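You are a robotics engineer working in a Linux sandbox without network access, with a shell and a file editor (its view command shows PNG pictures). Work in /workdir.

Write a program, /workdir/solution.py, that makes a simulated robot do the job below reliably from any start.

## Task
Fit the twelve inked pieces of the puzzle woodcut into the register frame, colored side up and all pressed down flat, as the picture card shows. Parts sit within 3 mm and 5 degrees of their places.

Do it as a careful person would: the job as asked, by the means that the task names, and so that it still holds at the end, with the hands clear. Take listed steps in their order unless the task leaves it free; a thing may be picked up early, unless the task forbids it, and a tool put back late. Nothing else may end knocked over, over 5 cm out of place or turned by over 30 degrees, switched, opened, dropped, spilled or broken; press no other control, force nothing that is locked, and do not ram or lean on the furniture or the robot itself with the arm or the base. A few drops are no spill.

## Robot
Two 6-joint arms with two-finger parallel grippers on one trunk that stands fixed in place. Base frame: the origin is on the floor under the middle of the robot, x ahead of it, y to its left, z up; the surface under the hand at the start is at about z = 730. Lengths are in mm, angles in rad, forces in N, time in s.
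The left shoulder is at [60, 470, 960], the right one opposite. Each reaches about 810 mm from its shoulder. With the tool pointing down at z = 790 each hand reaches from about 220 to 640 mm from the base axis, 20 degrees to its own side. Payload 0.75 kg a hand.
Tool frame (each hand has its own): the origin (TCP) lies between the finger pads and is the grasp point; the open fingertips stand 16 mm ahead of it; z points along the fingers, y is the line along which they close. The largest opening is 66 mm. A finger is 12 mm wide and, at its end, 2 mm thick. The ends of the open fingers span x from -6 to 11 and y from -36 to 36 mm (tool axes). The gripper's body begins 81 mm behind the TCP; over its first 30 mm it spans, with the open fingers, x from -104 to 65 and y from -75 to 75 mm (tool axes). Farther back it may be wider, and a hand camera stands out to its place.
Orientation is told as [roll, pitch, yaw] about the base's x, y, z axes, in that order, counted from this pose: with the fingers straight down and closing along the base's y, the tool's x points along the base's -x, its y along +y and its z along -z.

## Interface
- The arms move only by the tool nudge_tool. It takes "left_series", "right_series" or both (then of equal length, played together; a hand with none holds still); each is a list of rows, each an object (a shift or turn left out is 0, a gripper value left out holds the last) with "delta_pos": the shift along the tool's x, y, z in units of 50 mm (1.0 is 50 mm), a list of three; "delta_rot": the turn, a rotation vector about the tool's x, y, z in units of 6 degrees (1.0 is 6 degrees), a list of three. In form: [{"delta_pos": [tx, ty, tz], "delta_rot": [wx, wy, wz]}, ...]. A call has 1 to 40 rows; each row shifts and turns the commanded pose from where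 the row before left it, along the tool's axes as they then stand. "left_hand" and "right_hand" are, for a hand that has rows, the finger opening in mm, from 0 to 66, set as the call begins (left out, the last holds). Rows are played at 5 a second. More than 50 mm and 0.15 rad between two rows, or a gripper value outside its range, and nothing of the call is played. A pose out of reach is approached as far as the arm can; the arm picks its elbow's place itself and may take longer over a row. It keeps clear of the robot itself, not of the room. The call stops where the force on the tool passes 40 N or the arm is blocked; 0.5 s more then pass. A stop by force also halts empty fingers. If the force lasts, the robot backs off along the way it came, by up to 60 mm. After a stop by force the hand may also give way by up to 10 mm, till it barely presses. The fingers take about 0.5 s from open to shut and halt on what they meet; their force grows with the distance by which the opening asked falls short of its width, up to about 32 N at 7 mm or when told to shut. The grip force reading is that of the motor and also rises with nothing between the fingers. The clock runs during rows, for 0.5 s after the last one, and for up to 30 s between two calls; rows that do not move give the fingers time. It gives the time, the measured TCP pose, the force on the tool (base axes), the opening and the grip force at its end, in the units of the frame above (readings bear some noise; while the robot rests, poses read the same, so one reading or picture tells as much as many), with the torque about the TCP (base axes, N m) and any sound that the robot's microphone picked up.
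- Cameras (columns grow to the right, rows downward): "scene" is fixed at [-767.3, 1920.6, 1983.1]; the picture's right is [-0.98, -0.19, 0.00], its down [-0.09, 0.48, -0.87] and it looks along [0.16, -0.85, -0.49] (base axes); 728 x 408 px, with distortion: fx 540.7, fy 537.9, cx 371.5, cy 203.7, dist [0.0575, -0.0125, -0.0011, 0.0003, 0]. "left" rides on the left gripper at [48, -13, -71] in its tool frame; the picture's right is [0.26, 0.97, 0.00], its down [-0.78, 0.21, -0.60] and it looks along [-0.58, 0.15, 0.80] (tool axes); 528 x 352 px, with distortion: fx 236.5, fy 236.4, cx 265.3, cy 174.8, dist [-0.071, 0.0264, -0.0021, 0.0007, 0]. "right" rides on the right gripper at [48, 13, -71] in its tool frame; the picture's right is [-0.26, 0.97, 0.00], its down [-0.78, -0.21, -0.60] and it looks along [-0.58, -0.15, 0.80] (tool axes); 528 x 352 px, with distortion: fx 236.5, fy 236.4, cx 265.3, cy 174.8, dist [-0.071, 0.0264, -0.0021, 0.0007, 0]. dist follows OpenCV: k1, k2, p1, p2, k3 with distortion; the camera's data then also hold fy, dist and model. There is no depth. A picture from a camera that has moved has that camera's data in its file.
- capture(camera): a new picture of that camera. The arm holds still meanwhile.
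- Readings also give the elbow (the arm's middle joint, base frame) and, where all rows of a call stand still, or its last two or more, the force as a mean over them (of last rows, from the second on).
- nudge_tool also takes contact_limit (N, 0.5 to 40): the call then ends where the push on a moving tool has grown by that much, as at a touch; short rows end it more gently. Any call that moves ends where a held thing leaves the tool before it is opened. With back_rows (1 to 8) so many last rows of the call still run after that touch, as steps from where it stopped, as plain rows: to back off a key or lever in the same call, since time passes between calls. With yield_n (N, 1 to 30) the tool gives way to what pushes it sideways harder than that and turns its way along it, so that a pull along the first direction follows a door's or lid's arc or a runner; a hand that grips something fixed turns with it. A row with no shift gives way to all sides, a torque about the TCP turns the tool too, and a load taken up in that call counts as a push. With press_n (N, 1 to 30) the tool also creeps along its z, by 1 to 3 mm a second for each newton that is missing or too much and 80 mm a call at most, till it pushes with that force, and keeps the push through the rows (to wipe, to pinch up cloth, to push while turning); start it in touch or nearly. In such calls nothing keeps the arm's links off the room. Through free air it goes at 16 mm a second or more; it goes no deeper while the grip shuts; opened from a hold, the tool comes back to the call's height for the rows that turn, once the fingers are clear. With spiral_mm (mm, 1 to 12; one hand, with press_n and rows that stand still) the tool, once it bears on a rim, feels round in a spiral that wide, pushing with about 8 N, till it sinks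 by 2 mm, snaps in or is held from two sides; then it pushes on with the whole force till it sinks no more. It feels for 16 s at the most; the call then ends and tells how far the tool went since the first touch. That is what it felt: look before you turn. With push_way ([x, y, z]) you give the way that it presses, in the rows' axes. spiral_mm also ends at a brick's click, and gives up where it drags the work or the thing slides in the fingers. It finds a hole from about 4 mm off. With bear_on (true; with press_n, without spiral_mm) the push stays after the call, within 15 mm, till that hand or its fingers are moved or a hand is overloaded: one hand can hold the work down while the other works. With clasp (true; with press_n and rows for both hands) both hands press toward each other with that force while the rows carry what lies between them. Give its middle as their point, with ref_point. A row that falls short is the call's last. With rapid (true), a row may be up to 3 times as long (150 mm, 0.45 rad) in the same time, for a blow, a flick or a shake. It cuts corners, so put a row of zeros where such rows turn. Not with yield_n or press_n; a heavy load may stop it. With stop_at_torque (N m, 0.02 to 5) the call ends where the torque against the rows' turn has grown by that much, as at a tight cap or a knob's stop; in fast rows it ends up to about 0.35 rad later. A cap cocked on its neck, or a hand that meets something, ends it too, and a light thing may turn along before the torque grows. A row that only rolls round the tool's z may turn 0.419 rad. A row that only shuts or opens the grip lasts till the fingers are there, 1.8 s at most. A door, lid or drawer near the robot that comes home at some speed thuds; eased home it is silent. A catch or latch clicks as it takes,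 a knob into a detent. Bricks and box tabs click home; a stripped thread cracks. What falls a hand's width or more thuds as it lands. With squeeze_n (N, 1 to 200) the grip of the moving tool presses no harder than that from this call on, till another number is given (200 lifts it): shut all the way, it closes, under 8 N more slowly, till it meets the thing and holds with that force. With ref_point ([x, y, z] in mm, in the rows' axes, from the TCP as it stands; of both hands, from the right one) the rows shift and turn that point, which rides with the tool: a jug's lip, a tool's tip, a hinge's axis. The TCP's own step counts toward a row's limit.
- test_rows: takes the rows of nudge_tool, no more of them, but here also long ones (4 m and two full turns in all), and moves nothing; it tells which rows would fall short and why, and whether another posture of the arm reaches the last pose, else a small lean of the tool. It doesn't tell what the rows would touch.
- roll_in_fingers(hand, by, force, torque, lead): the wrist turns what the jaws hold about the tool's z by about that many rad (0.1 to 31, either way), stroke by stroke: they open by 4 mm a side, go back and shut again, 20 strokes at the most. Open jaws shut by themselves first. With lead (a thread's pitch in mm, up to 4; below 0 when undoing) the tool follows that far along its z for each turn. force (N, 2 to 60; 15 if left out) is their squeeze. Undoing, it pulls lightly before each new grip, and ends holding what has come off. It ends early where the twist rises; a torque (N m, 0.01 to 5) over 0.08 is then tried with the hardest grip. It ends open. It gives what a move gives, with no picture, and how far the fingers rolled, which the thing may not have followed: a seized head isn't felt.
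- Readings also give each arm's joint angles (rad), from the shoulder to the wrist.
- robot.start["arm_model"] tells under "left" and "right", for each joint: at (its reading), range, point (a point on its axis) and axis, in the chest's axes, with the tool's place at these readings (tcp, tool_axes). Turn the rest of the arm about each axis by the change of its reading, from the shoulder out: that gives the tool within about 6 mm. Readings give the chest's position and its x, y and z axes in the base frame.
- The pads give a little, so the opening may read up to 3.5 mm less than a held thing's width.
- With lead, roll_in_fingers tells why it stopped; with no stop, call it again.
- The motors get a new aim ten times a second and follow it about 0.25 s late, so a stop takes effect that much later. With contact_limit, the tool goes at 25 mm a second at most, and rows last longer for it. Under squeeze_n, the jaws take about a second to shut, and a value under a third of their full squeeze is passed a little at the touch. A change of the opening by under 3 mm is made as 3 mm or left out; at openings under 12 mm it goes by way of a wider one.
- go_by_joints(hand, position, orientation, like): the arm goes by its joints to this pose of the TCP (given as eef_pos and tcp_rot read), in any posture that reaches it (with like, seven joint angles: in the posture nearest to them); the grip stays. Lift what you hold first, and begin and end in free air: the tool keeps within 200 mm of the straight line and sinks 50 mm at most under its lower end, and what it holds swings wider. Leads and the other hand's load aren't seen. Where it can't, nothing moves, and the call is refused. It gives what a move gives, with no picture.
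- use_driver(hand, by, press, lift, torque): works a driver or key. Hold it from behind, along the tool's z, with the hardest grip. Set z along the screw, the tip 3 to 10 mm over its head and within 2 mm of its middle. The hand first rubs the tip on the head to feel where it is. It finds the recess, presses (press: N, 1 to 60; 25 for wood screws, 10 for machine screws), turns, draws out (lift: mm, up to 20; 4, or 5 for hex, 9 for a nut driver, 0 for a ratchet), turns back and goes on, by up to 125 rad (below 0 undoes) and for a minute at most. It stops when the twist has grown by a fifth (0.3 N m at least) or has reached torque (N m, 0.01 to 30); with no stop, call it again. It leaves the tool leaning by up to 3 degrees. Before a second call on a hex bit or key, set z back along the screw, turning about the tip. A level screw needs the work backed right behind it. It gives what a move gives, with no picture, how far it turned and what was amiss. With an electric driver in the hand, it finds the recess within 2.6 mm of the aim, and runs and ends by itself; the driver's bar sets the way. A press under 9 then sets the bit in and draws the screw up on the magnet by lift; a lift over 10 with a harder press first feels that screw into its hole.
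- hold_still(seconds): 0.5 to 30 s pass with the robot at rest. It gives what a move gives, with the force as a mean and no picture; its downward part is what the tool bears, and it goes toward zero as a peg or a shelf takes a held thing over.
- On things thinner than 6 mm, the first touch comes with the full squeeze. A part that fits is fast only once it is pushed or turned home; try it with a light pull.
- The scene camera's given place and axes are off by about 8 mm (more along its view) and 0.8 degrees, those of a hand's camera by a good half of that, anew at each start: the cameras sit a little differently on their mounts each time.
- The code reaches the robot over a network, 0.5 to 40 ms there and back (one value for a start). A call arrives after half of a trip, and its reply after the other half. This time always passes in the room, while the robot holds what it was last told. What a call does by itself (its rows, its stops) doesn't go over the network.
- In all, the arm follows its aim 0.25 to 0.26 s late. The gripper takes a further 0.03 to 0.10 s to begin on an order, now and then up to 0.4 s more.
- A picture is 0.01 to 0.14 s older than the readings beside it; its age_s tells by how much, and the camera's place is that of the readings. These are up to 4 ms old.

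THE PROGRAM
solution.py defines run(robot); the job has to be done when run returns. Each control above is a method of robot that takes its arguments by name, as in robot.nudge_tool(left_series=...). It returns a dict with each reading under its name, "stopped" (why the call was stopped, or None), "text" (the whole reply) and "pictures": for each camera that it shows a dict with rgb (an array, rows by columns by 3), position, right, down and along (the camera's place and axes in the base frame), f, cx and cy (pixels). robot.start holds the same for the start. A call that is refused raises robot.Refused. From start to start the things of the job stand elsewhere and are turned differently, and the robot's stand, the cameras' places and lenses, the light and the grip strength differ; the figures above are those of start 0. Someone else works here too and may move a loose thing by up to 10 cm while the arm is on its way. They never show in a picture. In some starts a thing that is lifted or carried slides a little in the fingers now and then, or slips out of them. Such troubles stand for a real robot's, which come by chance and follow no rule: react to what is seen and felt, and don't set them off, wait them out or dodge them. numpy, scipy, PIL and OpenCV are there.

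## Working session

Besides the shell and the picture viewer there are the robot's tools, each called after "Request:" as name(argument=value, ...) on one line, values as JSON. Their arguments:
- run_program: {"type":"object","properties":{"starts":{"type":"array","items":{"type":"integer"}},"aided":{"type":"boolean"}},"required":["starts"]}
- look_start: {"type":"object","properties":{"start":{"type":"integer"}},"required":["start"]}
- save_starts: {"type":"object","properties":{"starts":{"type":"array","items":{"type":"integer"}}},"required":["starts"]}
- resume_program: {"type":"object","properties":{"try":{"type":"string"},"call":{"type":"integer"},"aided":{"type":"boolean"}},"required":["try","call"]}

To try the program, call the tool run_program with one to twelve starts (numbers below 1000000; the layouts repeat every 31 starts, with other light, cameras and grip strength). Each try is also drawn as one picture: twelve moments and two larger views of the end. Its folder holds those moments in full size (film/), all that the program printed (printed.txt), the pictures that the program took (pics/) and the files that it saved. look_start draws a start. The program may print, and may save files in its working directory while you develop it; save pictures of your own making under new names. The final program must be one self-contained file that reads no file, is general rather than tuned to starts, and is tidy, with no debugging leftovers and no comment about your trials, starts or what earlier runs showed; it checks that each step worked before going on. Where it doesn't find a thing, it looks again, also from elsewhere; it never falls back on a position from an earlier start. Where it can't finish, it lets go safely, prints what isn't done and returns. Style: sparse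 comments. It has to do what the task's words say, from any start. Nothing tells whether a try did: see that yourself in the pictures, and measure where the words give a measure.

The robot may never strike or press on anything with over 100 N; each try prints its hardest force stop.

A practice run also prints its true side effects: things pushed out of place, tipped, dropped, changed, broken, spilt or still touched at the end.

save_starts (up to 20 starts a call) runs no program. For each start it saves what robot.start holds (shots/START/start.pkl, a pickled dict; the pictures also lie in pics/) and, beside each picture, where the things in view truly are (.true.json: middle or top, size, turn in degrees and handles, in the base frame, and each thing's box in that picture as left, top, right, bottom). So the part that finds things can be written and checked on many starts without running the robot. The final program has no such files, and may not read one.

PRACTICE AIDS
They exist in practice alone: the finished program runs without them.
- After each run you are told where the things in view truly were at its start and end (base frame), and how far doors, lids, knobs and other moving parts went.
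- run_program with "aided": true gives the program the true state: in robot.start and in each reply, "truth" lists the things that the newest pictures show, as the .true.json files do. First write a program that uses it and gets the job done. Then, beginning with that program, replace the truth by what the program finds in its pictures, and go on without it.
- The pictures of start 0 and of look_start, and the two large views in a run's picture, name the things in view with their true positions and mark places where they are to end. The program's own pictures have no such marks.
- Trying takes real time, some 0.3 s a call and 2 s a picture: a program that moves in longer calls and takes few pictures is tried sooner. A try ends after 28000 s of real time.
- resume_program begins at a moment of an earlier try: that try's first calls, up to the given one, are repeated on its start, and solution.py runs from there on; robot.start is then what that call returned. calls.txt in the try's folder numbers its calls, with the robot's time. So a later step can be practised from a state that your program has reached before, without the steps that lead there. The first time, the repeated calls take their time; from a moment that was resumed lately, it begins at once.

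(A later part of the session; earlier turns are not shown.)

```bash
cd /workdir && sed -n 1360,1760p solution.py
```

```text
# ---------------------------------------------------------------- planning

ORDER = ['grey', 'blue', 'teal', 'green', 'brown', 'orange', 'yellow', 'purple', 'black', 'white', 'red', 'pink']
FOOT = {n: lifted(OUTLINE[n], 0) for n in PIECES}
LIP = RAIL - FLOOR
MOVES = grid(*[np.arange(-6, 6.1, 0.25)] * 2).reshape(-1, 2)
WAYS = np.c_[np.cos(np.arange(24) * 15 * DEG), np.sin(np.arange(24) * 15 * DEG)]
DIP, SLOPE = 4.0, 11.0


def dipped(name, way, slope, depth, move):
    """Offset of a piece whose foot falls by `slope` along `way`, to that depth below the other pieces' tops."""
    along = OUTLINE[name] @ way
    edge, angle = along.max() * way, min(np.arctan(slope / np.ptp(along)), 13 * DEG)
    return shift(*(edge + move), THICK - depth) @ motion([0, 0, 0, -angle * way[1], angle * way[0], 0]) @ shift(*-edge)


def off_rail(name, move, margin):
    """The nearest offset that keeps the piece so far from the frame's rails."""
    foot = HOME[name] + OUTLINE[name]
    return np.clip(move, INNER[0] + margin - foot.min(0), INNER[2] - margin - foot.max(0))


class Planner:
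    """Chooses grasps, postures and places from what the model holds."""

    def __init__(self, eyes):
        self.eyes, self.model = eyes, eyes.model
        self.grasps = {n: Grasps(n) for n in PIECES}
        self.failed = {h: [] for h in HANDS}

    def home(self, name):
        return self.model.where('frame') @ shift(*HOME[name], FLOOR)

    def offset(self, name):
        return inverse(self.home(name)) @ self.model.where(name)

    def near_home(self, name, mm, degrees):
        if name not in self.model.base or name in self.model.holder:
            return False
        m = self.offset(name)
        return np.hypot(*m[:2, 3]) < mm and abs(yaw_of(m)) < degrees * DEG

    def inside(self, name):
        """Whether the piece lies flat on the frame's floor, at or near its place."""
        return (self.near_home(name, 8, 12) and abs(self.offset(name)[2, 3]) < 1.5
                and tilt_of(self.offset(name)) < 2 * DEG)

    def rail_gap(self, name):
        return (INNER[2] - np.abs(apply(self.offset(name), FOOT[name])[:, :2] + HOME[name])).min()

    def on_frame(self, name):
        if name not in self.model.base:
            return False
        foot = apply(inverse(self.model.where('frame')) @ self.model.where(name), FOOT[name])
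        return distance(INNER, foot).min() < 0

    def outward(self, name):
        """The way in which a piece is packed, to leave room for the neighbours still to come."""
        facing = sum((b for n, b in BORDERS[name].items() if not self.inside(n)), np.zeros(2))
        return np.clip(-facing / 12, -1, 1)

    def easiest(self, tools, room, stay, cost=0):
        """Of all stances, each given as the poses it passes through, the easiest: (cost, hand, first pose)."""
        options = []
        for hand in HANDS:
            roll = np.nan_to_num(self.model.joints_for(hand, tools[0])[:, 5]) - self.model.q[hand][5]
            total = reach_cost(self.model, room, hand, tools, 0.0).max(0) + STANCE_COST + cost + 0.4 * np.abs(roll)
            for old in self.failed[hand]:
                total += 6 * (np.linalg.norm((tools[0] - old)[:, :2] * (1, 1, 1, 0.03), axis=(1, 2)) < 0.45)
            options.append((total.min() + 2 * (hand != stay), hand, tools[0, total.argmin()]))
        return min(options, key=lambda option: option[0])

    def stance(self, point, stay, back=np.eye(4), cost=0):
        """How the fingertips, set back so far, best point at a place."""
        return self.easiest((shift(*point) @ STANCES @ back)[None], Room(self.eyes), stay, cost)

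    def pick_costs(self, name, room, where):
        grasps = self.grasps[name]
        tools = where @ grasps.tool
        cost = np.array([reach_cost(self.model, room, h, tools, grasps.opening) for h in HANDS])
        return cost + room.finger_cost(tools, grasps.width, grasps.opening)

    def place_costs(self, name, room):
        grasps = self.grasps[name]
        tools = self.home(name) @ grasps.tool
        cost = 1.5 * np.array([reach_cost(self.model, room, h, tools, grasps.opening) for h in HANDS])
        return cost + np.minimum(room.finger_cost(tools, grasps.width + 4, grasps.opening), 1.0)

    def stages(self, name, room):
        """Level poses on free table near the frame."""
        frame = self.model.where('frame')
        spots = grid(np.arange(-170, 131, 20), np.arange(-320, 321, 20)).reshape(-1, 2) + frame[:2, 3]
        free = cv2.distanceTransform(np.uint8(room.heights < TABLE + 1), cv2.DIST_L2, 5)
        cells = np.int32(spots - room.CORNER)
        gap = np.minimum(free[cells[:, 1], cells[:, 0]], room.leeway(lifted(spots, TABLE)) - 10)
        spots = spots[gap > np.linalg.norm(OUTLINE[name], axis=1).max() + 12]
        return np.array([flat(*s, yaw, TABLE) for s in spots for yaw in np.arange(0, 360, 30) * DEG]).reshape(-1, 4, 4)

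    def plan(self, name, shunned):
        """Gives (hand, grasp, pose to set the piece down for a new grasp or None), or None if it can't be pinched."""
        grasps, room, where = self.grasps[name], Room(self.eyes, name), self.model.where(name)
        pick, place = self.pick_costs(name, room, where) + shunned, self.place_costs(name, room)
        if not np.isfinite(pick).any():
            return None
        direct = pick + place + grasps.cost
        h, g = np.unravel_index(direct.argmin(), direct.shape)
        best = (direct[h, g], HANDS[h], g, None)
        first, second = 0.5 * (pick + grasps.cost), place + grasps.cost
        stages = self.stages(name, room)
        if best[0] > second.min() + first.min() + 4 and len(stages):

            def leg(cost):
                options = [(h, g) for h in (0, 1) for g in np.argsort(cost[h])[:10]]
                return options, np.array([cost[h, g] + reach_cost(
                    self.model, room, HANDS[h], stages @ grasps.tool[g], grasps.opening[g]) for h, g in options])

            (options, there), (_, on) = leg(first), leg(second)
            detour = sum(np.linalg.norm(stages[:, :2, 3] - m[:2, 3], axis=1) for m in (where, self.home(name)))
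            total = there.min(0) + on.min(0) + detour / 500 + 3
            s = total.argmin()
            h, g = options[there[:, s].argmin()]
            best = min(best, (total[s], HANDS[h], g, stages[s]), key=lambda option: option[0])
        return best[1:] if np.isfinite(best[0]) else None

    def sides(self, name, room):
        """Free points on a piece's top edge to push it from, as nearly through its middle as the fingers grip.

        Gives (point, outward normal, way of the push, by how much it misses the middle).
        """
        where = self.model.where(name)
        middle, points = apply(where, MIDDLE[name]), apply(where, lifted(rim(OUTLINE[name], 2.5), THICK))
        out = lifted(normals(points[:, :2]), 0)
        straight = (np.roll(out, 2, 0) * np.roll(out, -1, 0)).sum(1) > 0.85
        for i in np.flatnonzero(straight & (room.above(points + 8 * out) > BITES[0] + 0.5)):
            way = apply(turn(2, np.clip(angle_between(-out[i], middle - points[i]), -0.45, 0.45)), -out[i])
            yield points[i], out[i], way, abs(np.cross(way, middle - points[i])[2])

    def pushed(self, name, point, move):
        """Where a piece gets to if one point of it is taken along: its middle swings aside."""
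        where = self.model.where(name)
        lever = (apply(where, MIDDLE[name]) - point)[:2]
        rate = np.linalg.norm(lever) / (lever @ lever + 1.5 * np.square(OUTLINE[name]).sum(1).mean())
        slant = angle_between(move, lever)
        swing = 2 * np.arctan(np.tan(slant / 2) * np.exp(rate * np.linalg.norm(move))) - slant
        return shift(*(point + move)) @ turn(2, swing) @ shift(*-point) @ where

    def contact(self, point, out, move, room, stay, bite):
        """How the shut fingers, so deep beside a piece, best push it at that point. An overhanging side would climb."""
        ahead, deep = (np.where(SHUT[..., 2] < z, SHUT @ -out, -np.inf) for z in (bite, bite - 4))
        leading = ahead > ahead.max(1)[:, None] - 0.4
        moves = point - (SHUT * leading[..., None]).sum(1) / leading.sum(1)[:, None] * (1, 1, 0) - (0, 0, bite)
        tools = STANCES.copy()
        tools[:, :3, 3] += moves
        clear = room.above(SHUT + (moves + STANDOFF * out)[:, None]).min(1) > 0.5
        cost = np.where(clear, 0.6 * (ahead.max(1) - deep.max(1)) ** 2 + 8 / bite, np.inf)
        return self.easiest(np.array([tools, shift(*move) @ tools]), room, stay, cost)

    def best_shove(self, options, room, stay, limit=np.inf):
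        """The best of the options (cost, point, normal, move) as (hand, pose, point, normal, move)."""
        best = (limit, None)
        for (cost, *push), bite in product(sorted(options, key=lambda option: option[0])[:100], BITES):
            if cost < best[0] - 1:
                more, hand, tool = self.contact(*push, room, stay, bite)
                best = min(best, (cost + 0.5 * more, (hand, tool, *push)), key=lambda option: option[0])
        return best[1]

    def way_home(self, name, goal, stay):
        """A push toward an offset from the piece's place."""
        room, where, options = Room(self.eyes), self.model.where(name), []
        outline = rim(OUTLINE[name], 6)
        target = apply(self.home(name), lifted(outline + goal, 0))

        def amiss(m):
            return np.sqrt(np.square(apply(m, lifted(outline, 0)) - target)[:, :2].sum(1).mean())

        for point, out, way, miss in self.sides(name, room):
            left, length = min((amiss(self.pushed(name, point, s * way)), s) for s in np.arange(0.5, 12, 0.5))
            if left < amiss(where) - 0.25:
                span = np.linalg.norm(apply(where, MIDDLE[name]) - point)
                options.append((6 * left + miss / 6 + span / 30 + 6 * (1 + out @ way), point, out, length * way))
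        return self.best_shove(options, room, stay)

    def ease(self, name, room, where):
        return (self.pick_costs(name, room, where) + self.grasps[name].cost).min()

    def way_out(self, name, stay):
        """A push that brings a piece to where it can be pinched better, if it is hard to take as it lies."""
        room, others, where = Room(self.eyes), Room(self.eyes, name, 0), self.model.where(name)
        outline, options, now = lifted(rim(OUTLINE[name], 3), 0), [], self.ease(name, Room(self.eyes, name), where)
        if now < 10:
            return None
        for point, out, way, miss in list(self.sides(name, room))[::2]:
            costs, step = [], 5 if miss > 4 else 8
            for length in np.arange(step, 130, step):
                there = self.pushed(name, point, length * way)
                if others.above(apply(there, outline)).min() < -3 or abs(yaw_of(inverse(where) @ there)) > 40 * DEG:
                    break
                costs.append(self.ease(name, others, there))
                if len(costs) > 1:
                    cost = min(max(costs[-2:]), 25 + costs[-1]) + length / 15
                    options.append((cost, point, out, min(length - step / 2, 42) * way))
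        return self.best_shove(options, room, stay, now + 2)

    def way_over(self, name, stay):
        """A push high up on a standing piece's face, which lays it on its back."""
        where = self.model.where(name)
        points, out = apply(where, lifted(rim(OUTLINE[name], 2), THICK)), unit(where[:3, 2] * (1, 1, 0))
        point = points[(points[:, 2] - np.abs(np.cross(points - apply(where, MIDDLE[name]), out)[:, 2]) / 2).argmax()]
        cost, hand, tool = self.contact(point, out, -28 * out, Room(self.eyes, name), stay, 6.0)
        return (hand, tool, point, out, -28 * out, 6) if np.isfinite(cost) else None

    def way_back(self, name, stay):
        """The longest stroke within reach over a piece's face, toward the nearer shoulder: (hand, pose, move)."""
        where = self.model.where(name)
        way = unit(min(((s - where[:3, 3]) * (1, 1, 0) for s in SHOULDER.values()), key=np.linalg.norm))
        strokes = FACE[name][:, None] + np.outer(np.arange(30), way @ where[:3, :3])
        lengths = np.cumprod(distance(OUTLINE[name], strokes) < -3, 1).sum(1)
        for i in np.argsort(-lengths)[:np.sum(lengths > 2)]:
            cost, hand, tool = self.stance(apply(where, FACE[name][i]), stay)
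            if cost < 20:
                return hand, tool, lengths[i] * way
        raise Trouble('it is out of reach')

    def clearance(self, name, other):
        """How far the other piece keeps out of this one's place."""
        foot = apply(inverse(self.home(name)) @ self.model.where(other), lifted(rim(OUTLINE[other], 1), 0))
        return distance(OUTLINE[name], foot).min()

    def propped(self, name):
        """Whether anything lies under the piece that could hold it tilted."""
        face = apply(self.model.where(name), FACE[name] * (1, 1, 0)) * (1, 1, 0)
        return np.ptp(Room(self.eyes, name, 4).above(face)) > 1

    def gap_map(self, name):
        """A function that gives how far points around the piece's place are from the pieces in the frame."""
        cell, half = 0.1, np.abs(OUTLINE[name]).max(0) + 10
        free = np.ones(np.int32(2 * half[::-1] / cell), np.uint8)
        for other in PIECES:
            if other != name and self.inside(other):
                foot = apply(inverse(self.home(name)) @ self.model.where(other), FOOT[other])
                cv2.fillPoly(free, [np.int32((foot[:, :2] + half) / cell * 16)], 0, shift=4)
        gaps = cell * (cv2.distanceTransform(free, cv2.DIST_L2, 5) - cv2.distanceTransform(1 - free, cv2.DIST_L2, 5))

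        def gap(points):
            cells = np.int32((points + half) / cell + 0.5)
            return np.minimum(gaps[cells[..., 1], cells[..., 0]], 2.6)

        return gap

    def room_for(self, name):
        return self.gap_map(name)(rim(OUTLINE[name], 1.2) + MOVES[:, None]).min(1).max()

    def entry(self, name, hand, tried):
        """How the held piece dips into its gap: (way, slope, move), level or, if that is tight, with a corner first."""
        gap, room, points = self.gap_map(name), Room(self.eyes), rim(OUTLINE[name], 1.2)
        facing, far_off = normals(points), 0.12 * np.linalg.norm(MOVES, axis=1)
        grip = inverse(self.model.where(name)) @ self.model.tool(hand)
        on_rail = np.abs(off_rail(name, MOVES, 2.6) - MOVES).max(1)
        score = 2 * gap(points + MOVES[:, None]).min(1) + 0.4 - far_off - 0.25 * on_rail
        options = [(score.max() - sum(not slope for _, slope, _ in tried), WAYS[0], 0, MOVES[score.argmax()])]
        for way in WAYS:
            offset = dipped(name, way, SLOPE, DIP, 0)
            foot = apply(offset, lifted(points, 0))
            low = foot[:, 2] < THICK - 0.7
            corner = foot[low, :2] + (THICK - foot[low, 2:]) * offset[:2, 2]
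            score = 0.8 * gap(corner + MOVES[:, None]).min(1) - far_off - 0.1 * on_rail
            # Walls on both sides of the corner centre the piece as it is pushed into them.
            sides = facing[low & (gap(points + 3.5 * facing) < 0.3) & (facing @ way > 0.2)] @ (-way[1], way[0])
            wedge = min(sides.max(initial=0), -sides.min(initial=0), 0.5)
            behind = min(gap(points[facing @ way < -0.1] + 1.5 * way).min(), 1.5)
            reach = reach_cost(self.model, room, hand, self.home(name) @ offset @ grip, 66.0)
            again = sum(slope > 0 and way @ old > 0.6 for old, slope, _ in tried)
            worth = score.max() + 2.4 * wedge + behind - 0.3 * reach - again - (0.5 if len(sides) else 1.5)
            options.append((worth, way, SLOPE, MOVES[score.argmax()]))
        return max(options, key=lambda option: option[0])[1:]


# ---------------------------------------------------------------- the job

CARRY, CRUISE = 40.0, 55.0
PRESS = 2.5
TRIES = 12
LEVELS = TABLE + np.array([0, FLOOR, THICK, FLOOR + THICK])


def view(hand, x, y, lean, z=1040):
    rotation = turn(2, -0.26 * SIDE[hand]) @ turn(1, -lean * DEG) @ DOWN
    return shift(x, y, z) @ rotation @ shift(-48, 13 * SIDE[hand], 71)


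FAN = [(270, -14), (300, 2), (340, 16), (390, 28)]
SURVEY = {h: [view(h, x, a, lean) for x, lean in FAN] + [view(h, x, b, lean) for x, lean in FAN[::-1]]
          for h, a, b in (('left', 170, 430), ('right', -360, -100))}
CLOSER = {h: [view(h, x, y, lean, 950) for i, y in enumerate(ys)
              for x, lean in [(250, -16), (310, -10), (380, -4), (440, 6)][::(-1) ** i]]
          for h, ys in (('left', (60, 280, 500)), ('right', (-460, -280, -100)))}
SPOTS = np.array([(x, y, TABLE + THICK) for i, y in enumerate(range(-380, 560, 150))
                  for x in range(260, 700, 130)[::(-1) ** i]])
SWEEPS = [((0, 0, 0), 150), ((45, 75, 0), 110), ((-30, -50, 0), 190)]
PARK = {h: shift(420, 450 * SIDE[h], 990) @ DOWN for h in HANDS}


class Job(Planner):
    def __init__(self, robot):
        super().__init__(Eyes())
        self.robot = robot
        self.arms = {h: Arm(robot, h, self.model) for h in HANDS}
        self.arm, self.heading = self.arms['right'], PARK['right']
        self.mounted, self.unsure, self.tight = set(), set(), set()
        self.tries, self.nudges, self.last_pose, self.last_trouble = Counter(), Counter(), {}, None
        self.shunned = {n: np.zeros((2, len(self.grasps[n].cost))) for n in PIECES}

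    # -- getting about

    def use(self, hand):
        """The arm to work with; the other one is parked first."""
        if self.arm.hand != hand:
            self.go(PARK[self.arm.hand])
            self.arm = self.arms[hand]
        return self.arm

    def go(self, tool, opening=0.0):
        arm, room, self.heading = self.arm, Room(self.eyes), tool
        for name in self.model.holder:
            return arm.travel(tool, room, apply(inverse(arm.tool()) @ self.model.where(name), FOOT[name]), CARRY, 0)
        arm.travel(tool, room, finger_points(max(arm.width, opening)), CRUISE, opening)

    # -- looking

    def look(self):
        shot = self.arm.shoot()
        self.eyes.read(shot)
        for name in list(shot.seen):
            if name in self.unsure or (name != 'frame' and self.inside(name) and self.rail_gap(name) < -1.5):
                self.accept(shot, name)
        return shot

    def accept(self, shot, name):
        """Takes a sighting as good. A piece that seems to lie level does so, unless it would then cut into a rail."""
        model, where = self.model, self.model.where(name)
        self.unsure.discard(name)
        level = LEVELS[np.abs(LEVELS - where[2, 3]).argmin()]
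        if name not in model.holder and abs(where[2, 3] - level) < 2.5 and tilt_of(where) < 3.5 * DEG:
            model.rest(name, level)
        if self.inside(name) and self.rail_gap(name) < -1.5:
            if not self.eyes.refit(shot, name, spread(2, 3, 14, 2)) or self.inside(name):
                self.disturb([name], spread(1, 0, 0, 1))

    def disturb(self, names, cov):
        for name in names:
            self.model.loosen(name, cov)
            self.unsure.add(name)

    def survey(self, views):
        """Gives whether the frame was found and both cameras are placed on their hands."""
        for hand in ('right', 'left'):
            self.arms[hand].reset(backward(hand, views[hand][0]))
        shots = []
        for hand, arm in self.arms.items():
            for i, tool in enumerate(views[hand]):
                goal = backward(hand, tool)
                arm.opening = 0.0 if i else 66.0
                arm.play(np.linspace(arm.q, goal, 3 + int(np.abs(goal - arm.q).max() / 0.1))[1:])
                if i in (0, 7) or hand not in self.mounted:
                    if arm.width < 60:
                        arm.grip(66)
                    if self.eyes.learn_mount(arm.shoot()):
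                        self.mounted.add(hand)
                if arm.width > 3:
                    arm.grip(0)
                shots.append(arm.shoot())
        self.eyes.survey(shots)
        return 'frame' in self.model.base and len(self.mounted) == 2

    def inspect(self, point, distance, way=None):
        """Looks at a point from so far beyond the fingertips, if an arm can; given a way, aslant along it."""
        astray = 0 if way is None else 60 * np.square(STANCES[:, :2, :3] @ (-0.26, 0, 0.97) - 0.7 * way).sum(1)
        cost, hand, tool = self.stance(point, self.arm.hand, shift(0.27 * distance - 21, 0, -distance), astray)
        if np.isfinite(cost):
            self.use(hand)
            self.go(tool)
            return self.look()

    def spot(self, shot, name, last):
        """Finds a piece in a picture, near the pose it last had."""
        eyes = self.eyes
        if name in self.model.base:
            self.model.forget(name)
        found = (eyes.discover([shot], name, last[:2, 3], 160, LEVELS, least=0.85)
                 or eyes.refit(shot, name, spread(3, 4, 10, 5), [last])
                 or eyes.find_tipped(shot, name, last[:2, 3], 120))
        if not found or (tilt_of(self.model.where(name)) > 3.5 * DEG and not self.propped(name)):
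            found = eyes.discover([shot], name, last[:2, 3], 160, LEVELS) or found
        if found:
            self.accept(shot, name)
        return found

    def revisit(self, name, last):
        """Looks for a piece around its last pose and on the frame, then aslant from all sides in case it stands."""
        frame = self.model.where('frame')
```

```bash
cd /workdir && sed -n 1760,2170p solution.py
```

```text
        frame = self.model.where('frame')
        views = [(last, 90, 0), (last, 190, 0), (last, 130, 70), (last, 130, -70), (frame, 150, 40), (frame, 150, -40)]
        for where, distance, aside in views:
            shot = self.inspect(apply(where, MIDDLE[name]) + (0, aside, 0), distance)
            if shot and (name in shot.seen or self.spot(shot, name, where)) and name not in self.unsure:
                return True
        for way in WAYS[self.tries[name] % 4::4]:
            if name not in self.model.base and (shot := self.inspect(apply(last, MIDDLE[name]), 100, way)):
                if not self.eyes.find_standing(shot, name, last[:2, 3], 120):
                    self.spot(shot, name, last)
        self.unsure.discard(name)
        return name in self.model.base

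    def locate(self, name):
        """Finds a piece again, if need be by sweeping the table, each time from other places."""
        model = self.model
        if name in model.base:
            self.last_pose[name] = model.where(name)
        if name in self.last_pose and self.revisit(name, self.last_pose[name]):
            return
        aside, distance = SWEEPS[self.tries[name] * len(SWEEPS) // TRIES % len(SWEEPS)]
        for point in SPOTS[::-SIDE[self.arm.hand]] + aside:
            shot = self.inspect(point, distance)
            for missing in PIECES:
                if shot and missing not in model.base and self.eyes.discover([shot], missing, heights=LEVELS):
                    self.unsure.add(missing)
            if name in model.base and self.revisit(name, model.where(name)):
                return
        self.tries[name] += TRIES // len(SWEEPS)
        raise Trouble('it is not to be seen')

    def confirm(self, names):
        """Sees to it that these pieces have been seen since they were last touched."""
        for name in names:
            if name in self.unsure and name in self.model.base:
                self.locate(name)

    # -- handling

    def tool_for(self, name, where):
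        return where @ inverse(self.model.where(name)) @ self.arm.tool()

    def at_home(self, name, offset):
        return self.tool_for(name, self.home(name) @ offset)

    def check_hold(self, name):
        if self.arm.width < 8:
            raise Trouble('it has slipped out')
        self.model.loosen(name, spread(0.3, 0.3, 0.7, 0.5))
        shot = self.look()
        slips = spread(3, 2.5, 7, 6), spread(6, 3, 14, 15)
        if name not in shot.seen and not any(self.eyes.refit(shot, name, slip) for slip in slips):
            raise Trouble('it is not seen in the hand')

    def check_place(self, name):
        """Looks at the piece under the hand. Gives whether it lies as it was thought to."""
        model, eyes = self.model, self.eyes
        last = model.where(name)
        model.loosen(name, spread(1, 0, 0, 1))
        shot = self.look()
        if name not in shot.seen:
            if not self.spot(shot, name, last):
                model.put(name, last, spread(3, 0.5, 0.5, 3))
                self.unsure.add(name)
                return False
        elif tilt_of(last) < 2 * DEG:
            yaws = yaw_of(last) + np.arange(36, 330, 9) * DEG
            turned = eyes.search(shot, name, last[:2, 3], 10, yaws, (last[2, 3],), 0.5)
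            if turned and turned[0] > eyes.quality(shot, name, shot.seen[name], shot.free) + 0.03:
                eyes.adopt(shot, name, *turned[1:])
        change = inverse(last) @ model.where(name)
        return np.linalg.norm(change[:3, 3]) < 10 and np.linalg.norm(twist(change)[3:]) < 10 * DEG

    def pick(self, name, g):
        """Gives False if the piece has to be planned for anew."""
        arm, model, grasps = self.arm, self.model, self.grasps[name]
        self.go(shift(z=HOVER + 12) @ model.where(name) @ grasps.tool[g], grasps.opening[g])
        if not self.check_place(name):
            return False
        tool = model.where(name) @ grasps.tool[g]
        self.disturb([name], spread(0.3, 0, 0, 0.3))
        for leeway in (2.2, 2.8, 3.4):
            arm.slide(shift(z=14) @ tool)
            down = arm.push(tool, DOWNWARD, 1.5, 3)
            if down and np.all(np.abs(arm.error(tool) @ tool[:3, :3]) < (leeway, leeway + 1, leeway)):
                break
        else:
            raise Trouble('the fingers do not get down')
        arm.grip(0)
        if not -6 < arm.width - grasps.width[g] < 4:
            raise Trouble('the grip is wrong')
        model.hand_over(name, arm.hand)
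        model.loosen(name, spread(1.2, 0.5, 1.5, 3))
        arm.rise(max(TABLE + CARRY - model.where(name)[2, 3], 20))
        self.check_hold(name)
        return True

    def release(self, name, z):
        arm, model = self.arm, self.model
        arm.relax()
        model.hand_over(name, None)
        where = model.where(name)
        model.base[name] = flat(*where[:2, 3], yaw_of(where), z)
        self.disturb([name], spread(1, 1.5, 2.5, 1.5))
        arm.grip(min(arm.width + 10, 66))
        arm.rise(HOVER + 6)
        self.look()

    def set_down(self, name, where):
        self.go(self.tool_for(name, shift(z=CARRY) @ where))
        self.check_hold(name)
        self.arm.slide(self.tool_for(name, shift(z=10) @ where))
        self.arm.slide(self.tool_for(name, where), False)
        self.release(name, TABLE)

    def put_aside(self, name):
        """Sets the held piece on the nearest free spot, level or else as it hangs."""
        arm, model, room = self.arm, self.model, Room(self.eyes)
        where, stages = model.where(name), self.stages(name, room)
        hanging = turn(2, -yaw_of(where)) @ pose(where[:3, :3])
        hanging = shift(z=-apply(hanging, FOOT[name])[:, 2].min()) @ hanging
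        goals = np.r_[stages, stages @ hanging]
        cost = 3 * reach_cost(model, room, arm.hand, goals @ inverse(where) @ arm.tool(), arm.width)
        cost += np.linalg.norm(goals[:, :3] - where[:3], axis=1) @ (0.5, 0.5, -4, 0.01)
        if not np.isfinite(cost).any():
            raise Trouble('there is no room for it')
        tool = self.tool_for(name, goals[cost.argmin()])
        self.go(shift(z=CARRY) @ tool)
        arm.slide(shift(z=10) @ tool)
        arm.slide(tool, False)
        self.release(name, TABLE)

    def neighbours(self, name):
        return [n for n in BORDERS[name] if self.inside(n)]

    def foot_height(self, name):
        return apply(self.offset(name), FOOT[name])[:, 2].max()

    def enter(self, name, way, slope, move):
        """Dips the held piece between its neighbours; tilted, it is pushed into its corner and then laid over."""
        arm, start = self.arm, dipped(name, way, slope, DIP, move)
        arm.slide(self.at_home(name, shift(z=12) @ start))
        self.check_hold(name)
        down = arm.push(self.at_home(name, start), DOWNWARD, 1.5, 2.5)
        if down and slope:
            corner = self.at_home(name, dipped(name, way, slope, DIP + 1.5, 1.3 * way))
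            arm.push(corner, self.home(name)[:3, :2] @ way, 2.2, 3)
            for rub in (2 * way, -1.5 * way):
                tool = self.at_home(name, dipped(name, way, 3.5, DIP + 3.5, rub))
                arm.slide(tool, False)
                if arm.error(tool)[2] < 1.3:
                    break
        self.disturb(self.neighbours(name), spread(0.6, 0, 0, 0.6))
        self.check_hold(name)
        if self.foot_height(name) < THICK - 1.5:
            return True
        if down and slope:
            arm.slide(self.at_home(name, dipped(name, way, slope / 2, DIP + 1, 0)), False)
        arm.rise(CARRY - FLOOR - self.offset(name)[2, 3])
        return False

    def seat(self, name):
        """Lowers the piece past the rails as far as the fingers allow; if it gets deep, it is packed outward."""
        arm, outward, tool = self.arm, self.outward(name), self.at_home(name, np.eye(4))
        fingers = apply(tool, np.concatenate([finger_points(arm.width + w) for w in (0, 6, 11)]))
        lowest = max(2.0, 0.3 - Room(self.eyes, margin=4).above(fingers).min())
        hangs = lowest > LIP - 4
        for margin in (1.8, 2.8, 3.8, 4.8):
            place = off_rail(name, np.zeros(2) if hangs else self.offset(name)[:2, 3], margin)
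            if self.rail_gap(name) < 0.8:
                arm.slide(self.at_home(name, shift(*place, max(lowest, LIP + 2))), False)
            arm.push(self.at_home(name, shift(*place, max(lowest, LIP - 4))), DOWNWARD, 1.4, 2)
            self.check_hold(name)
            if self.foot_height(name) < LIP - 1.5 or (hangs and self.rail_gap(name) > 0.3):
                break
        else:
            raise Trouble('it does not get past the rail')
        goal, slack, most = (place, 1.0, 1.5) if hangs else (2.6 * outward, 2.6 * np.linalg.norm(outward) + 0.3, 4)
        way = self.home(name)[:3, :2] @ (goal - self.offset(name)[:2, 3])
        tool = self.at_home(name, shift(*goal, lowest))
        if np.linalg.norm(way) > slack and arm.reaches(tool):
            arm.push(tool, unit(way), slack, most)
        self.disturb(self.neighbours(name), spread(0.6, 0, 0, 0.6))

    def insert(self, name):
        self.go(self.at_home(name, shift(z=CARRY - FLOOR)))
        tried = []
        while len(tried) < 7:
            self.check_hold(name)
            tried.append(self.entry(name, self.arm.hand, tried))
            if self.enter(name, *tried[-1]):
                self.seat(name)
                return self.release(name, TABLE + FLOOR)
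        self.tight.add(name)
        raise Trouble('it does not go in')

    def bear_on(self, name, hand, tool, doubt, sink=0):
        """Sets the shut fingertips on a piece's face, where that pose has them, and presses.

        Gives the push as a shift of the hand. It draws inward too, as a pressing arm gives way outward.
        """
        arm, touch = self.use(hand), inverse(self.model.where(name)) @ tool
        self.go(shift(z=HOVER) @ tool)
        self.look()
        tool = pose(tool[:3, :3], (self.model.where(name) @ touch)[:3, 3])
        self.disturb([name], doubt)
        push = shift(*PRESS * (DOWNWARD + 0.3 * unit((SHOULDER[hand] - tool[:3, 3]) * (1, 1, 0))))
        arm.slide(shift(z=8) @ tool)
        arm.push(shift(z=-sink) @ push @ tool, DOWNWARD, PRESS + 0.8, 2)
        return push

    def press(self, name):
        """Presses a piece down: a tilted one on its high side, a stray one with a rub home."""
        model, spots = self.model, FACE[name][distance(OUTLINE[name], FACE[name]) < -7]
        points = apply(model.where(name), spots)
        point = points[(points[:, 2] - 0.03 * np.linalg.norm(spots - MIDDLE[name], axis=1)).argmax()]
        cost, hand, tool = self.stance(point, self.arm.hand)
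        if not np.isfinite(cost):
            raise Trouble('it is out of reach')
        sink = np.clip(self.foot_height(name), 0, 8)
        push = self.bear_on(name, hand, tool, spread(0.7, 0.3 + sink, 0.3 + 2 * sink, 0.7), sink)
        self.disturb(self.neighbours(name), spread(0.3, 0, 0, 0.3))
        if self.inside(name) and not self.near_home(name, 1.7, 3):
            self.disturb(self.neighbours(name), spread(0.7, 0, 0, 0.7))
            self.disturb([name], spread(1.5, 0, 0, 1.5))
            move = (self.home(name) - model.where(name))[:3, 3] * (1, 1, 0)
            goal = shift(*move) @ push @ self.arm.tool()
            goal[:3, :3] = turn(2, -yaw_of(self.offset(name)))[:3, :3] @ goal[:3, :3]
            self.arm.push(goal, unit(move), 0.5, 3)
        self.arm.relax()
        self.arm.rise(HOVER)

    def drag(self, name, hand, tool, move):
        """Strokes a piece's face; it follows a part of the way."""
        push = self.bear_on(name, hand, tool, spread(1 + np.linalg.norm(move) / 3, 0, 0, 5))
        self.arm.slide(shift(*move) @ shift(z=-6) @ push @ self.arm.tool(), False, 3)
        self.arm.relax()
        self.arm.rise(HOVER)
        self.look()

    def shove(self, name, hand, tool, point, out, move, lift=0):
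        """Pushes a piece along by its side with the shut fingertips. If they lift as they begin, it tips."""
        arm, model, length = self.use(hand), self.model, np.linalg.norm(move)
        back, planned = shift(*STANDOFF * out), model.where(name)
        self.go(shift(z=HOVER + 12) @ back @ tool)
        if self.look().missed.get(name, 0) > 0.6:
            return self.disturb([name], spread(2, 0, 0, 2))
        change = apply(model.where(name) @ inverse(planned), point) - point
        tool, point = shift(*change) @ tool, point + change
        self.disturb([n for n in PIECES if self.inside(n) and self.on_frame(name)], spread(0.8, 0, 0, 0.8))
        self.disturb([name], spread(1 + length / 8, 0, 0, 1 + length / 4))
        arm.slide(shift(z=17) @ back @ tool)
        if not arm.push(back @ tool, DOWNWARD, 2.5, 2):
            raise Trouble('the fingers do not get down')
        if lift:
            tool = shift(z=lift) @ tool
            arm.slide(shift(*-10 * out) @ tool, False)
        arm.push(shift(*move) @ tool, move / length, 0.8, 2.5, 6)
        share = np.clip(arm.error(tool) @ move / length ** 2, 0, 0.6 if self.inside(name) else 1)
        model.base[name] = self.pushed(name, point, share * move) @ inverse(model.where(name)) @ model.base[name]
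        arm.slide(shift(*3 * out) @ arm.tool(), False)
        arm.rise(HOVER + 12)
        self.look()

    def shove_home(self, name, goal):
        """Gives whether there was a way to."""
        plan = self.way_home(name, goal, self.arm.hand)
        if plan:
            self.shove(name, *plan)
        return bool(plan)

    def make_room(self, name):
        """Pushes back the neighbours that stand into the piece's place or leave too tight a gap."""
        pushed = Counter()
        while True:
            self.confirm(self.neighbours(name))
            if any(self.on_frame(n) and not self.inside(n) for n in BORDERS[name] if self.tries[n] < TRIES):
                return
            least = 0.8 if name in self.tight or self.room_for(name) < 0.5 else -0.7
            near = [(self.clearance(name, n) + 1.5 * pushed[n], n) for n in self.neighbours(name) if pushed[n] < 2]
            if not near or min(near)[0] > least:
                return self.tight.discard(name)
            other = min(near)[1]
            pushed[other] += 1
            self.shove_home(other, 1.4 * self.outward(other))

    def handle(self, name):
        if name in self.unsure or name not in self.model.base:
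            self.locate(name)
        if self.inside(name):
            return
        if tilt_of(self.model.where(name)) > 42 * DEG and (shove := self.way_over(name, self.arm.hand)):
            return self.shove(name, *shove)
        if self.near_home(name, 12, 15) and self.nudges[name] < 3:
            self.nudges[name] += 1
            if self.nudges[name] == 2 or not self.shove_home(name, np.zeros(2)):
                self.press(name)
            return
        if not self.on_frame(name):
            self.make_room(name)
        if self.next_piece() != name:
            return
        plan = self.plan(name, self.shunned[name])
        shove = self.way_out(name, self.arm.hand) if plan is None or self.tries[name] < 3 else None
        if shove:
            self.nudges[name] = 0
            return self.shove(name, *shove)
        if plan is None:
            for _ in range(5):
                self.drag(name, *self.way_back(name, self.arm.hand))
            return
        hand, g, stage = plan
        self.use(hand)
        try:
            if self.pick(name, g):
                self.nudges[name] = 0
                self.insert(name) if stage is None else self.set_down(name, stage)
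        except Trouble:
            kind = g - g % len(LEANS)
            self.shunned[name][HANDS.index(hand), kind:kind + len(LEANS)] += 2
            raise

    def recover(self):
        """Leaves the hand empty, wherever a step broke off."""
        arm, model = self.arm, self.model
        for name in list(model.holder):
            if arm.width < 8:
                where = model.where(name)
                model.put(name, flat(*where[:2, 3], yaw_of(where), TABLE), spread(15, 0.1, 0.1, 15))
                self.unsure.add(name)
        if not model.holder and arm.width > 3 and arm.opening == 0:
            arm.grip(min(arm.width + 12, 66))
        if arm.lost:
            # A stop changes the commanded pose of the parked arm too.
            for each in self.arms.values():
                each.lost = True
            arm.regain()
        for name in list(model.holder):
            self.put_aside(name)

    def attempt(self, step, *arguments):
        """Runs a step; whatever goes wrong in it, the job goes on with an empty hand."""
        try:
            return step(*arguments)
        except Exception as trouble:
            self.last_trouble = trouble
            self.failed[self.arm.hand].append(self.heading)
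        for _ in range(3):
            with suppress(Exception):
                return self.recover()

    def next_piece(self):
        """Pieces that are lost or lie about on the frame come first, troublesome ones last."""
        left = [n for n in ORDER if not self.inside(n) and self.tries[n] < TRIES]
        return min(left, key=lambda n: (not self.on_frame(n), n in self.model.base, self.tries[n] > 5), default=None)

    def centre(self):
        """Takes up the play between the pieces where it has left one far from its place."""
        rubs = Counter()
        for _ in range(8):
            self.confirm(ORDER)
            off = [n for n in PIECES if self.inside(n) and not self.near_home(n, 2.2, 3.8)]
            if not off:
                return
            name = max(off, key=lambda n: np.hypot(*self.offset(n)[:2, 3]) - 0.4 * rubs[n])
            rubs[name] += 1
            self.press(name)

    def work(self):
        for views in (SURVEY, CLOSER, SURVEY):
            if self.attempt(self.survey, views):
                break
        if 'frame' not in self.model.base:
            raise Trouble('the frame is not to be seen')
        pressed = set()
        for _ in range(5):
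            while name := self.next_piece():
                pressed.discard(name)
                self.attempt(self.handle, name)
                self.tries[name] += 1
            for name in ORDER:
                if self.inside(name) and name not in pressed:
                    self.attempt(self.press, name)
                    pressed.add(name)
            self.attempt(self.centre)
            if not self.next_piece() and not self.unsure:
                break

    def finish(self):
        """Takes the hand clear and tells what is not done."""
        with suppress(Exception):
            if self.model.holder:
                self.release(*self.model.holder, TABLE)
        self.attempt(self.go, PARK[self.arm.hand])
        left = [n for n in PIECES if 'frame' not in self.model.base or not (self.inside(n) and self.near_home(n, 3, 5))]
        if left:
            print(f'Not in place: {", ".join(left)}. Last trouble: {self.last_trouble}')
        else:
            print('All twelve pieces lie in their places, pressed flat.')


def run(robot):
    job = Job(robot)
    job.attempt(job.work)
    job.finish()
```

Request:
run_program(starts=[20,21,22,23,24], aided=false)

```text
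start 20: the program ran to its end; ended at 725 s after 461 calls; force stops 0; side effects: none; picture: runs/044_start20/film.png
truly, at the start (base frame, mm): grey woodcut piece middle [522.0, 350.0, 739.0], turned -37.0 degrees; blue woodcut piece middle [644.0, 234.0, 739.0], turned 70.0 degrees; teal woodcut piece middle [556.0, -51.0, 739.0], turned 46.0 degrees; green woodcut piece middle [346.0, 200.0, 739.0], turned -122.0 degrees; brown woodcut piece middle [615.0, 80.0, 739.0], turned 17.0 degrees; yellow woodcut piece middle [352.0, 319.0, 739.0], turned -66.0 degrees; white woodcut piece middle [380.0, -130.0, 739.0], turned 131.0 degrees; pink woodcut piece middle [451.0, -32.0, 739.0], turned -66.0 degrees; red woodcut piece middle [433.0, 362.0, 739.0], turned -157.0 degrees; black woodcut piece middle [511.0, -143.0, 739.0], turned 104.0 degrees; purple woodcut piece middle [476.0, 512.0, 739.0], turned -3.0 degrees; orange woodcut piece middle [631.0, 538.0, 739.0], turned 72.0 degrees
truly, at the end (base frame, mm): grey woodcut piece middle [431.0, 203.0, 748.0], turned -90.0 degrees; blue woodcut piece middle [424.0, 140.0, 748.0], turned -90.0 degrees; teal woodcut piece middle [437.0, 77.0, 748.0], turned -90.0 degrees; green woodcut piece middle [458.0, 191.0, 748.0], turned -91.0 degrees; brown woodcut piece middle [446.0, 126.0, 748.0], turned -90.0 degrees; yellow woodcut piece middle [487.0, 76.0, 748.0], turned -90.0 degrees; white woodcut piece middle [495.0, 125.0, 748.0], turned -88.0 degrees; pink woodcut piece middle [492.0, 167.0, 748.0], turned -88.0 degrees; red woodcut piece middle [506.0, 198.0, 748.0], turned -90.0 degrees; black woodcut piece middle [514.0, 214.0, 748.0], turned -90.0 degrees; purple woodcut piece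 middle [525.0, 160.0, 748.0], turned -90.0 degrees; orange woodcut piece middle [521.0, 88.0, 748.0], turned -90.0 degrees; scrap tray middle [400.0, 660.0, 745.0], turned -90.0 degrees; knurled end nut middle [600.0, 760.0, 738.0], turned -90.0 degrees
All twelve pieces lie in their places, pressed flat.

start 21: the program ran to its end; ended at 697 s after 454 calls; force stops 0; side effects: none; picture: runs/044_start21/film.png
truly, at the start (base frame, mm): grey woodcut piece middle [398.0, 381.0, 739.0], turned 49.0 degrees; blue woodcut piece middle [257.0, 136.0, 739.0], turned 50.0 degrees; teal woodcut piece middle [299.0, -89.0, 739.0], turned 9.0 degrees; green woodcut piece middle [247.0, -193.0, 739.0], turned -139.0 degrees; brown woodcut piece middle [507.0, 140.0, 739.0], turned -105.0 degrees; yellow woodcut piece middle [447.0, 500.0, 739.0], turned 104.0 degrees; white woodcut piece middle [426.0, -157.0, 739.0], turned -102.0 degrees; pink woodcut piece middle [412.0, -251.0, 739.0], turned 124.0 degrees; red woodcut piece middle [262.0, 476.0, 739.0], turned 42.0 degrees; black woodcut piece middle [254.0, 25.0, 739.0], turned 120.0 degrees; purple woodcut piece middle [286.0, 301.0, 739.0], turned 173.0 degrees; orange woodcut piece middle [562.0, 414.0, 739.0], turned -58.0 degrees; picture card middle [728.0, 152.0, 863.0], turned -87.0 degrees
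truly, at the end (base frame, mm): grey woodcut piece middle [331.0, 153.0, 748.0], turned -90.0 degrees; blue woodcut piece middle [324.0, 91.0, 748.0], turned -90.0 degrees; teal woodcut piece middle [337.0, 28.0, 748.0], turned -90.0 degrees; green woodcut piece middle [357.0, 141.0, 748.0], turned -90.0 degrees; brown woodcut piece middle [345.0, 79.0, 748.0], turned -90.0 degrees; yellow woodcut piece middle [387.0, 27.0, 748.0], turned -90.0 degrees; white woodcut piece middle [393.0, 74.0, 748.0], turned -90.0 degrees; pink woodcut piece middle [391.0, 116.0, 748.0], turned -89.0 degrees; red woodcut piece middle [406.0, 148.0, 748.0], turned -90.0 degrees; black woodcut piece middle [414.0, 164.0, 748.0], turned -90.0 degrees; purple woodcut piece middle [424.0, 108.0, 748.0], turned -89.0 degrees; orange woodcut piece middle [421.0, 38.0, 748.0], turned -90.0 degrees; scrap tray middle [300.0, 610.0, 745.0], turned -90.0 degrees; knurled end nut middle [500.0, 710.0, 738.0], turned -90.0 degrees; roller handle middle [510.0, 790.0, 752.0], turned -90.0 degrees
All twelve pieces lie in their places, pressed flat.

start 22: the program ran to its end; ended at 686 s after 459 calls; force stops 0; side effects: none; picture: runs/044_start22/film.png
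truly, at the start (base frame, mm): grey woodcut piece middle [395.0, 222.0, 739.0], turned 89.0 degrees; blue woodcut piece middle [446.0, 135.0, 739.0], turned 67.0 degrees; teal woodcut piece middle [591.0, -264.0, 739.0], turned 69.0 degrees; green woodcut piece middle [498.0, -313.0, 739.0], turned -80.0 degrees; brown woodcut piece middle [430.0, -226.0, 739.0], turned -90.0 degrees; yellow woodcut piece middle [292.0, 43.0, 739.0], turned -117.0 degrees; white woodcut piece middle [293.0, -182.0, 739.0], turned -116.0 degrees; pink woodcut piece middle [427.0, -447.0, 739.0], turned -149.0 degrees; red woodcut piece middle [284.0, 127.0, 739.0], turned -89.0 degrees; black woodcut piece middle [605.0, -65.0, 739.0], turned -10.0 degrees; purple woodcut piece middle [326.0, 262.0, 739.0], turned -78.0 degrees; orange woodcut piece middle [571.0, 331.0, 739.0], turned 93.0 degrees
truly, at the end (base frame, mm): grey woodcut piece middle [381.0, 3.0, 748.0], turned -90.0 degrees; blue woodcut piece middle [374.0, -61.0, 748.0], turned -90.0 degrees; teal woodcut piece middle [387.0, -122.0, 748.0], turned -90.0 degrees; green woodcut piece middle [407.0, -9.0, 748.0], turned -90.0 degrees; brown woodcut piece middle [395.0, -73.0, 748.0], turned -90.0 degrees; yellow woodcut piece middle [436.0, -124.0, 748.0], turned -90.0 degrees; white woodcut piece middle [444.0, -76.0, 748.0], turned -90.0 degrees; pink woodcut piece middle [442.0, -35.0, 748.0], turned -91.0 degrees; red woodcut piece middle [456.0, -2.0, 748.0], turned -89.0 degrees; black woodcut piece middle [464.0, 14.0, 748.0], turned -90.0 degrees; purple woodcut piece middle [475.0, -42.0, 748.0], turned -90.0 degrees; orange woodcut piece middle [471.0, -112.0, 748.0], turned -90.0 degrees; scrap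 tray middle [350.0, 460.0, 745.0], turned -90.0 degrees; knurled end nut middle [550.0, 560.0, 738.0], turned -90.0 degrees; roller handle middle [560.0, 640.0, 752.0], turned -90.0 degrees; roller spindle middle [380.0, 750.0, 846.0], turned -90.0 degrees
All twelve pieces lie in their places, pressed flat.

start 23: the program ran to its end; ended at 1015 s after 650 calls; force stops 0; side effects: none; picture: runs/044_start23/film.png
truly, at the start (base frame, mm): grey woodcut piece middle [370.0, 459.0, 739.0], turned -151.0 degrees; blue woodcut piece middle [440.0, 372.0, 739.0], turned 87.0 degrees; teal woodcut piece middle [356.0, -92.0, 739.0], turned 178.0 degrees; green woodcut piece middle [551.0, -124.0, 739.0], turned -83.0 degrees; brown woodcut piece middle [339.0, -246.0, 739.0], turned -144.0 degrees; yellow woodcut piece middle [344.0, 302.0, 739.0], turned -136.0 degrees; white woodcut piece middle [271.0, -107.0, 739.0], turned -118.0 degrees; pink woodcut piece middle [556.0, -263.0, 739.0], turned 14.0 degrees; red woodcut piece middle [541.0, 396.0, 739.0], turned -6.0 degrees; black woodcut piece middle [588.0, -24.0, 739.0], turned 21.0 degrees; purple woodcut piece middle [519.0, 508.0, 739.0], turned 109.0 degrees; orange woodcut piece middle [566.0, 197.0, 739.0], turned 154.0 degrees
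truly, at the end (base frame, mm): 
Not in place: pink. Last trouble: it is not to be seen

start 24: the program ran to its end; ended at 899 s after 527 calls; force stops 0; side effects: none; picture: runs/044_start24/film.png
truly, at the start (base frame, mm): grey woodcut piece middle [581.0, 289.0, 739.0], turned -98.0 degrees; blue woodcut piece middle [616.0, -47.0, 739.0], turned 66.0 degrees; teal woodcut piece middle [323.0, -101.0, 739.0], turned 83.0 degrees; green woodcut piece middle [354.0, -202.0, 739.0], turned 126.0 degrees; brown woodcut piece middle [513.0, -328.0, 739.0], turned 15.0 degrees; yellow woodcut piece middle [360.0, 190.0, 739.0], turned 49.0 degrees; white woodcut piece middle [388.0, -331.0, 739.0], turned 56.0 degrees; pink woodcut piece middle [658.0, -321.0, 739.0], turned 100.0 degrees; red woodcut piece middle [618.0, -204.0, 739.0], turned 87.0 degrees; black woodcut piece middle [508.0, -261.0, 739.0], turned 100.0 degrees; purple woodcut piece middle [473.0, 308.0, 739.0], turned 1.0 degrees; orange woodcut piece middle [553.0, 201.0, 739.0], turned 15.0 degrees
truly, at the end (base frame, mm): grey woodcut piece middle [431.0, 53.0, 748.0], turned -90.0 degrees; blue woodcut piece middle [424.0, -11.0, 748.0], turned -90.0 degrees; teal woodcut piece middle [437.0, -73.0, 748.0], turned -90.0 degrees; green woodcut piece middle [457.0, 41.0, 748.0], turned -90.0 degrees; brown woodcut piece middle [445.0, -23.0, 748.0], turned -89.0 degrees; yellow woodcut piece middle [486.0, -74.0, 748.0], turned -90.0 degrees; white woodcut piece middle [493.0, -26.0, 748.0], turned -90.0 degrees; pink woodcut piece middle [492.0, 15.0, 748.0], turned -91.0 degrees; red woodcut piece middle [507.0, 47.0, 748.0], turned -91.0 degrees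; black woodcut piece middle [513.0, 64.0, 748.0], turned -90.0 degrees; purple woodcut piece middle [525.0, 9.0, 748.0], turned -90.0 degrees; orange woodcut piece middle [521.0, -62.0, 748.0], turned -90.0 degrees; scrap tray middle [400.0, 510.0, 745.0], turned -90.0 degrees; knurled end nut middle [600.0, 610.0, 738.0], turned -90.0 degrees; roller handle middle [610.0, 690.0, 752.0], turned -90.0 degrees; roller spindle middle [430.0, 800.0, 846.0], turned -90.0 degrees
All twelve pieces lie in their places, pressed flat.
```

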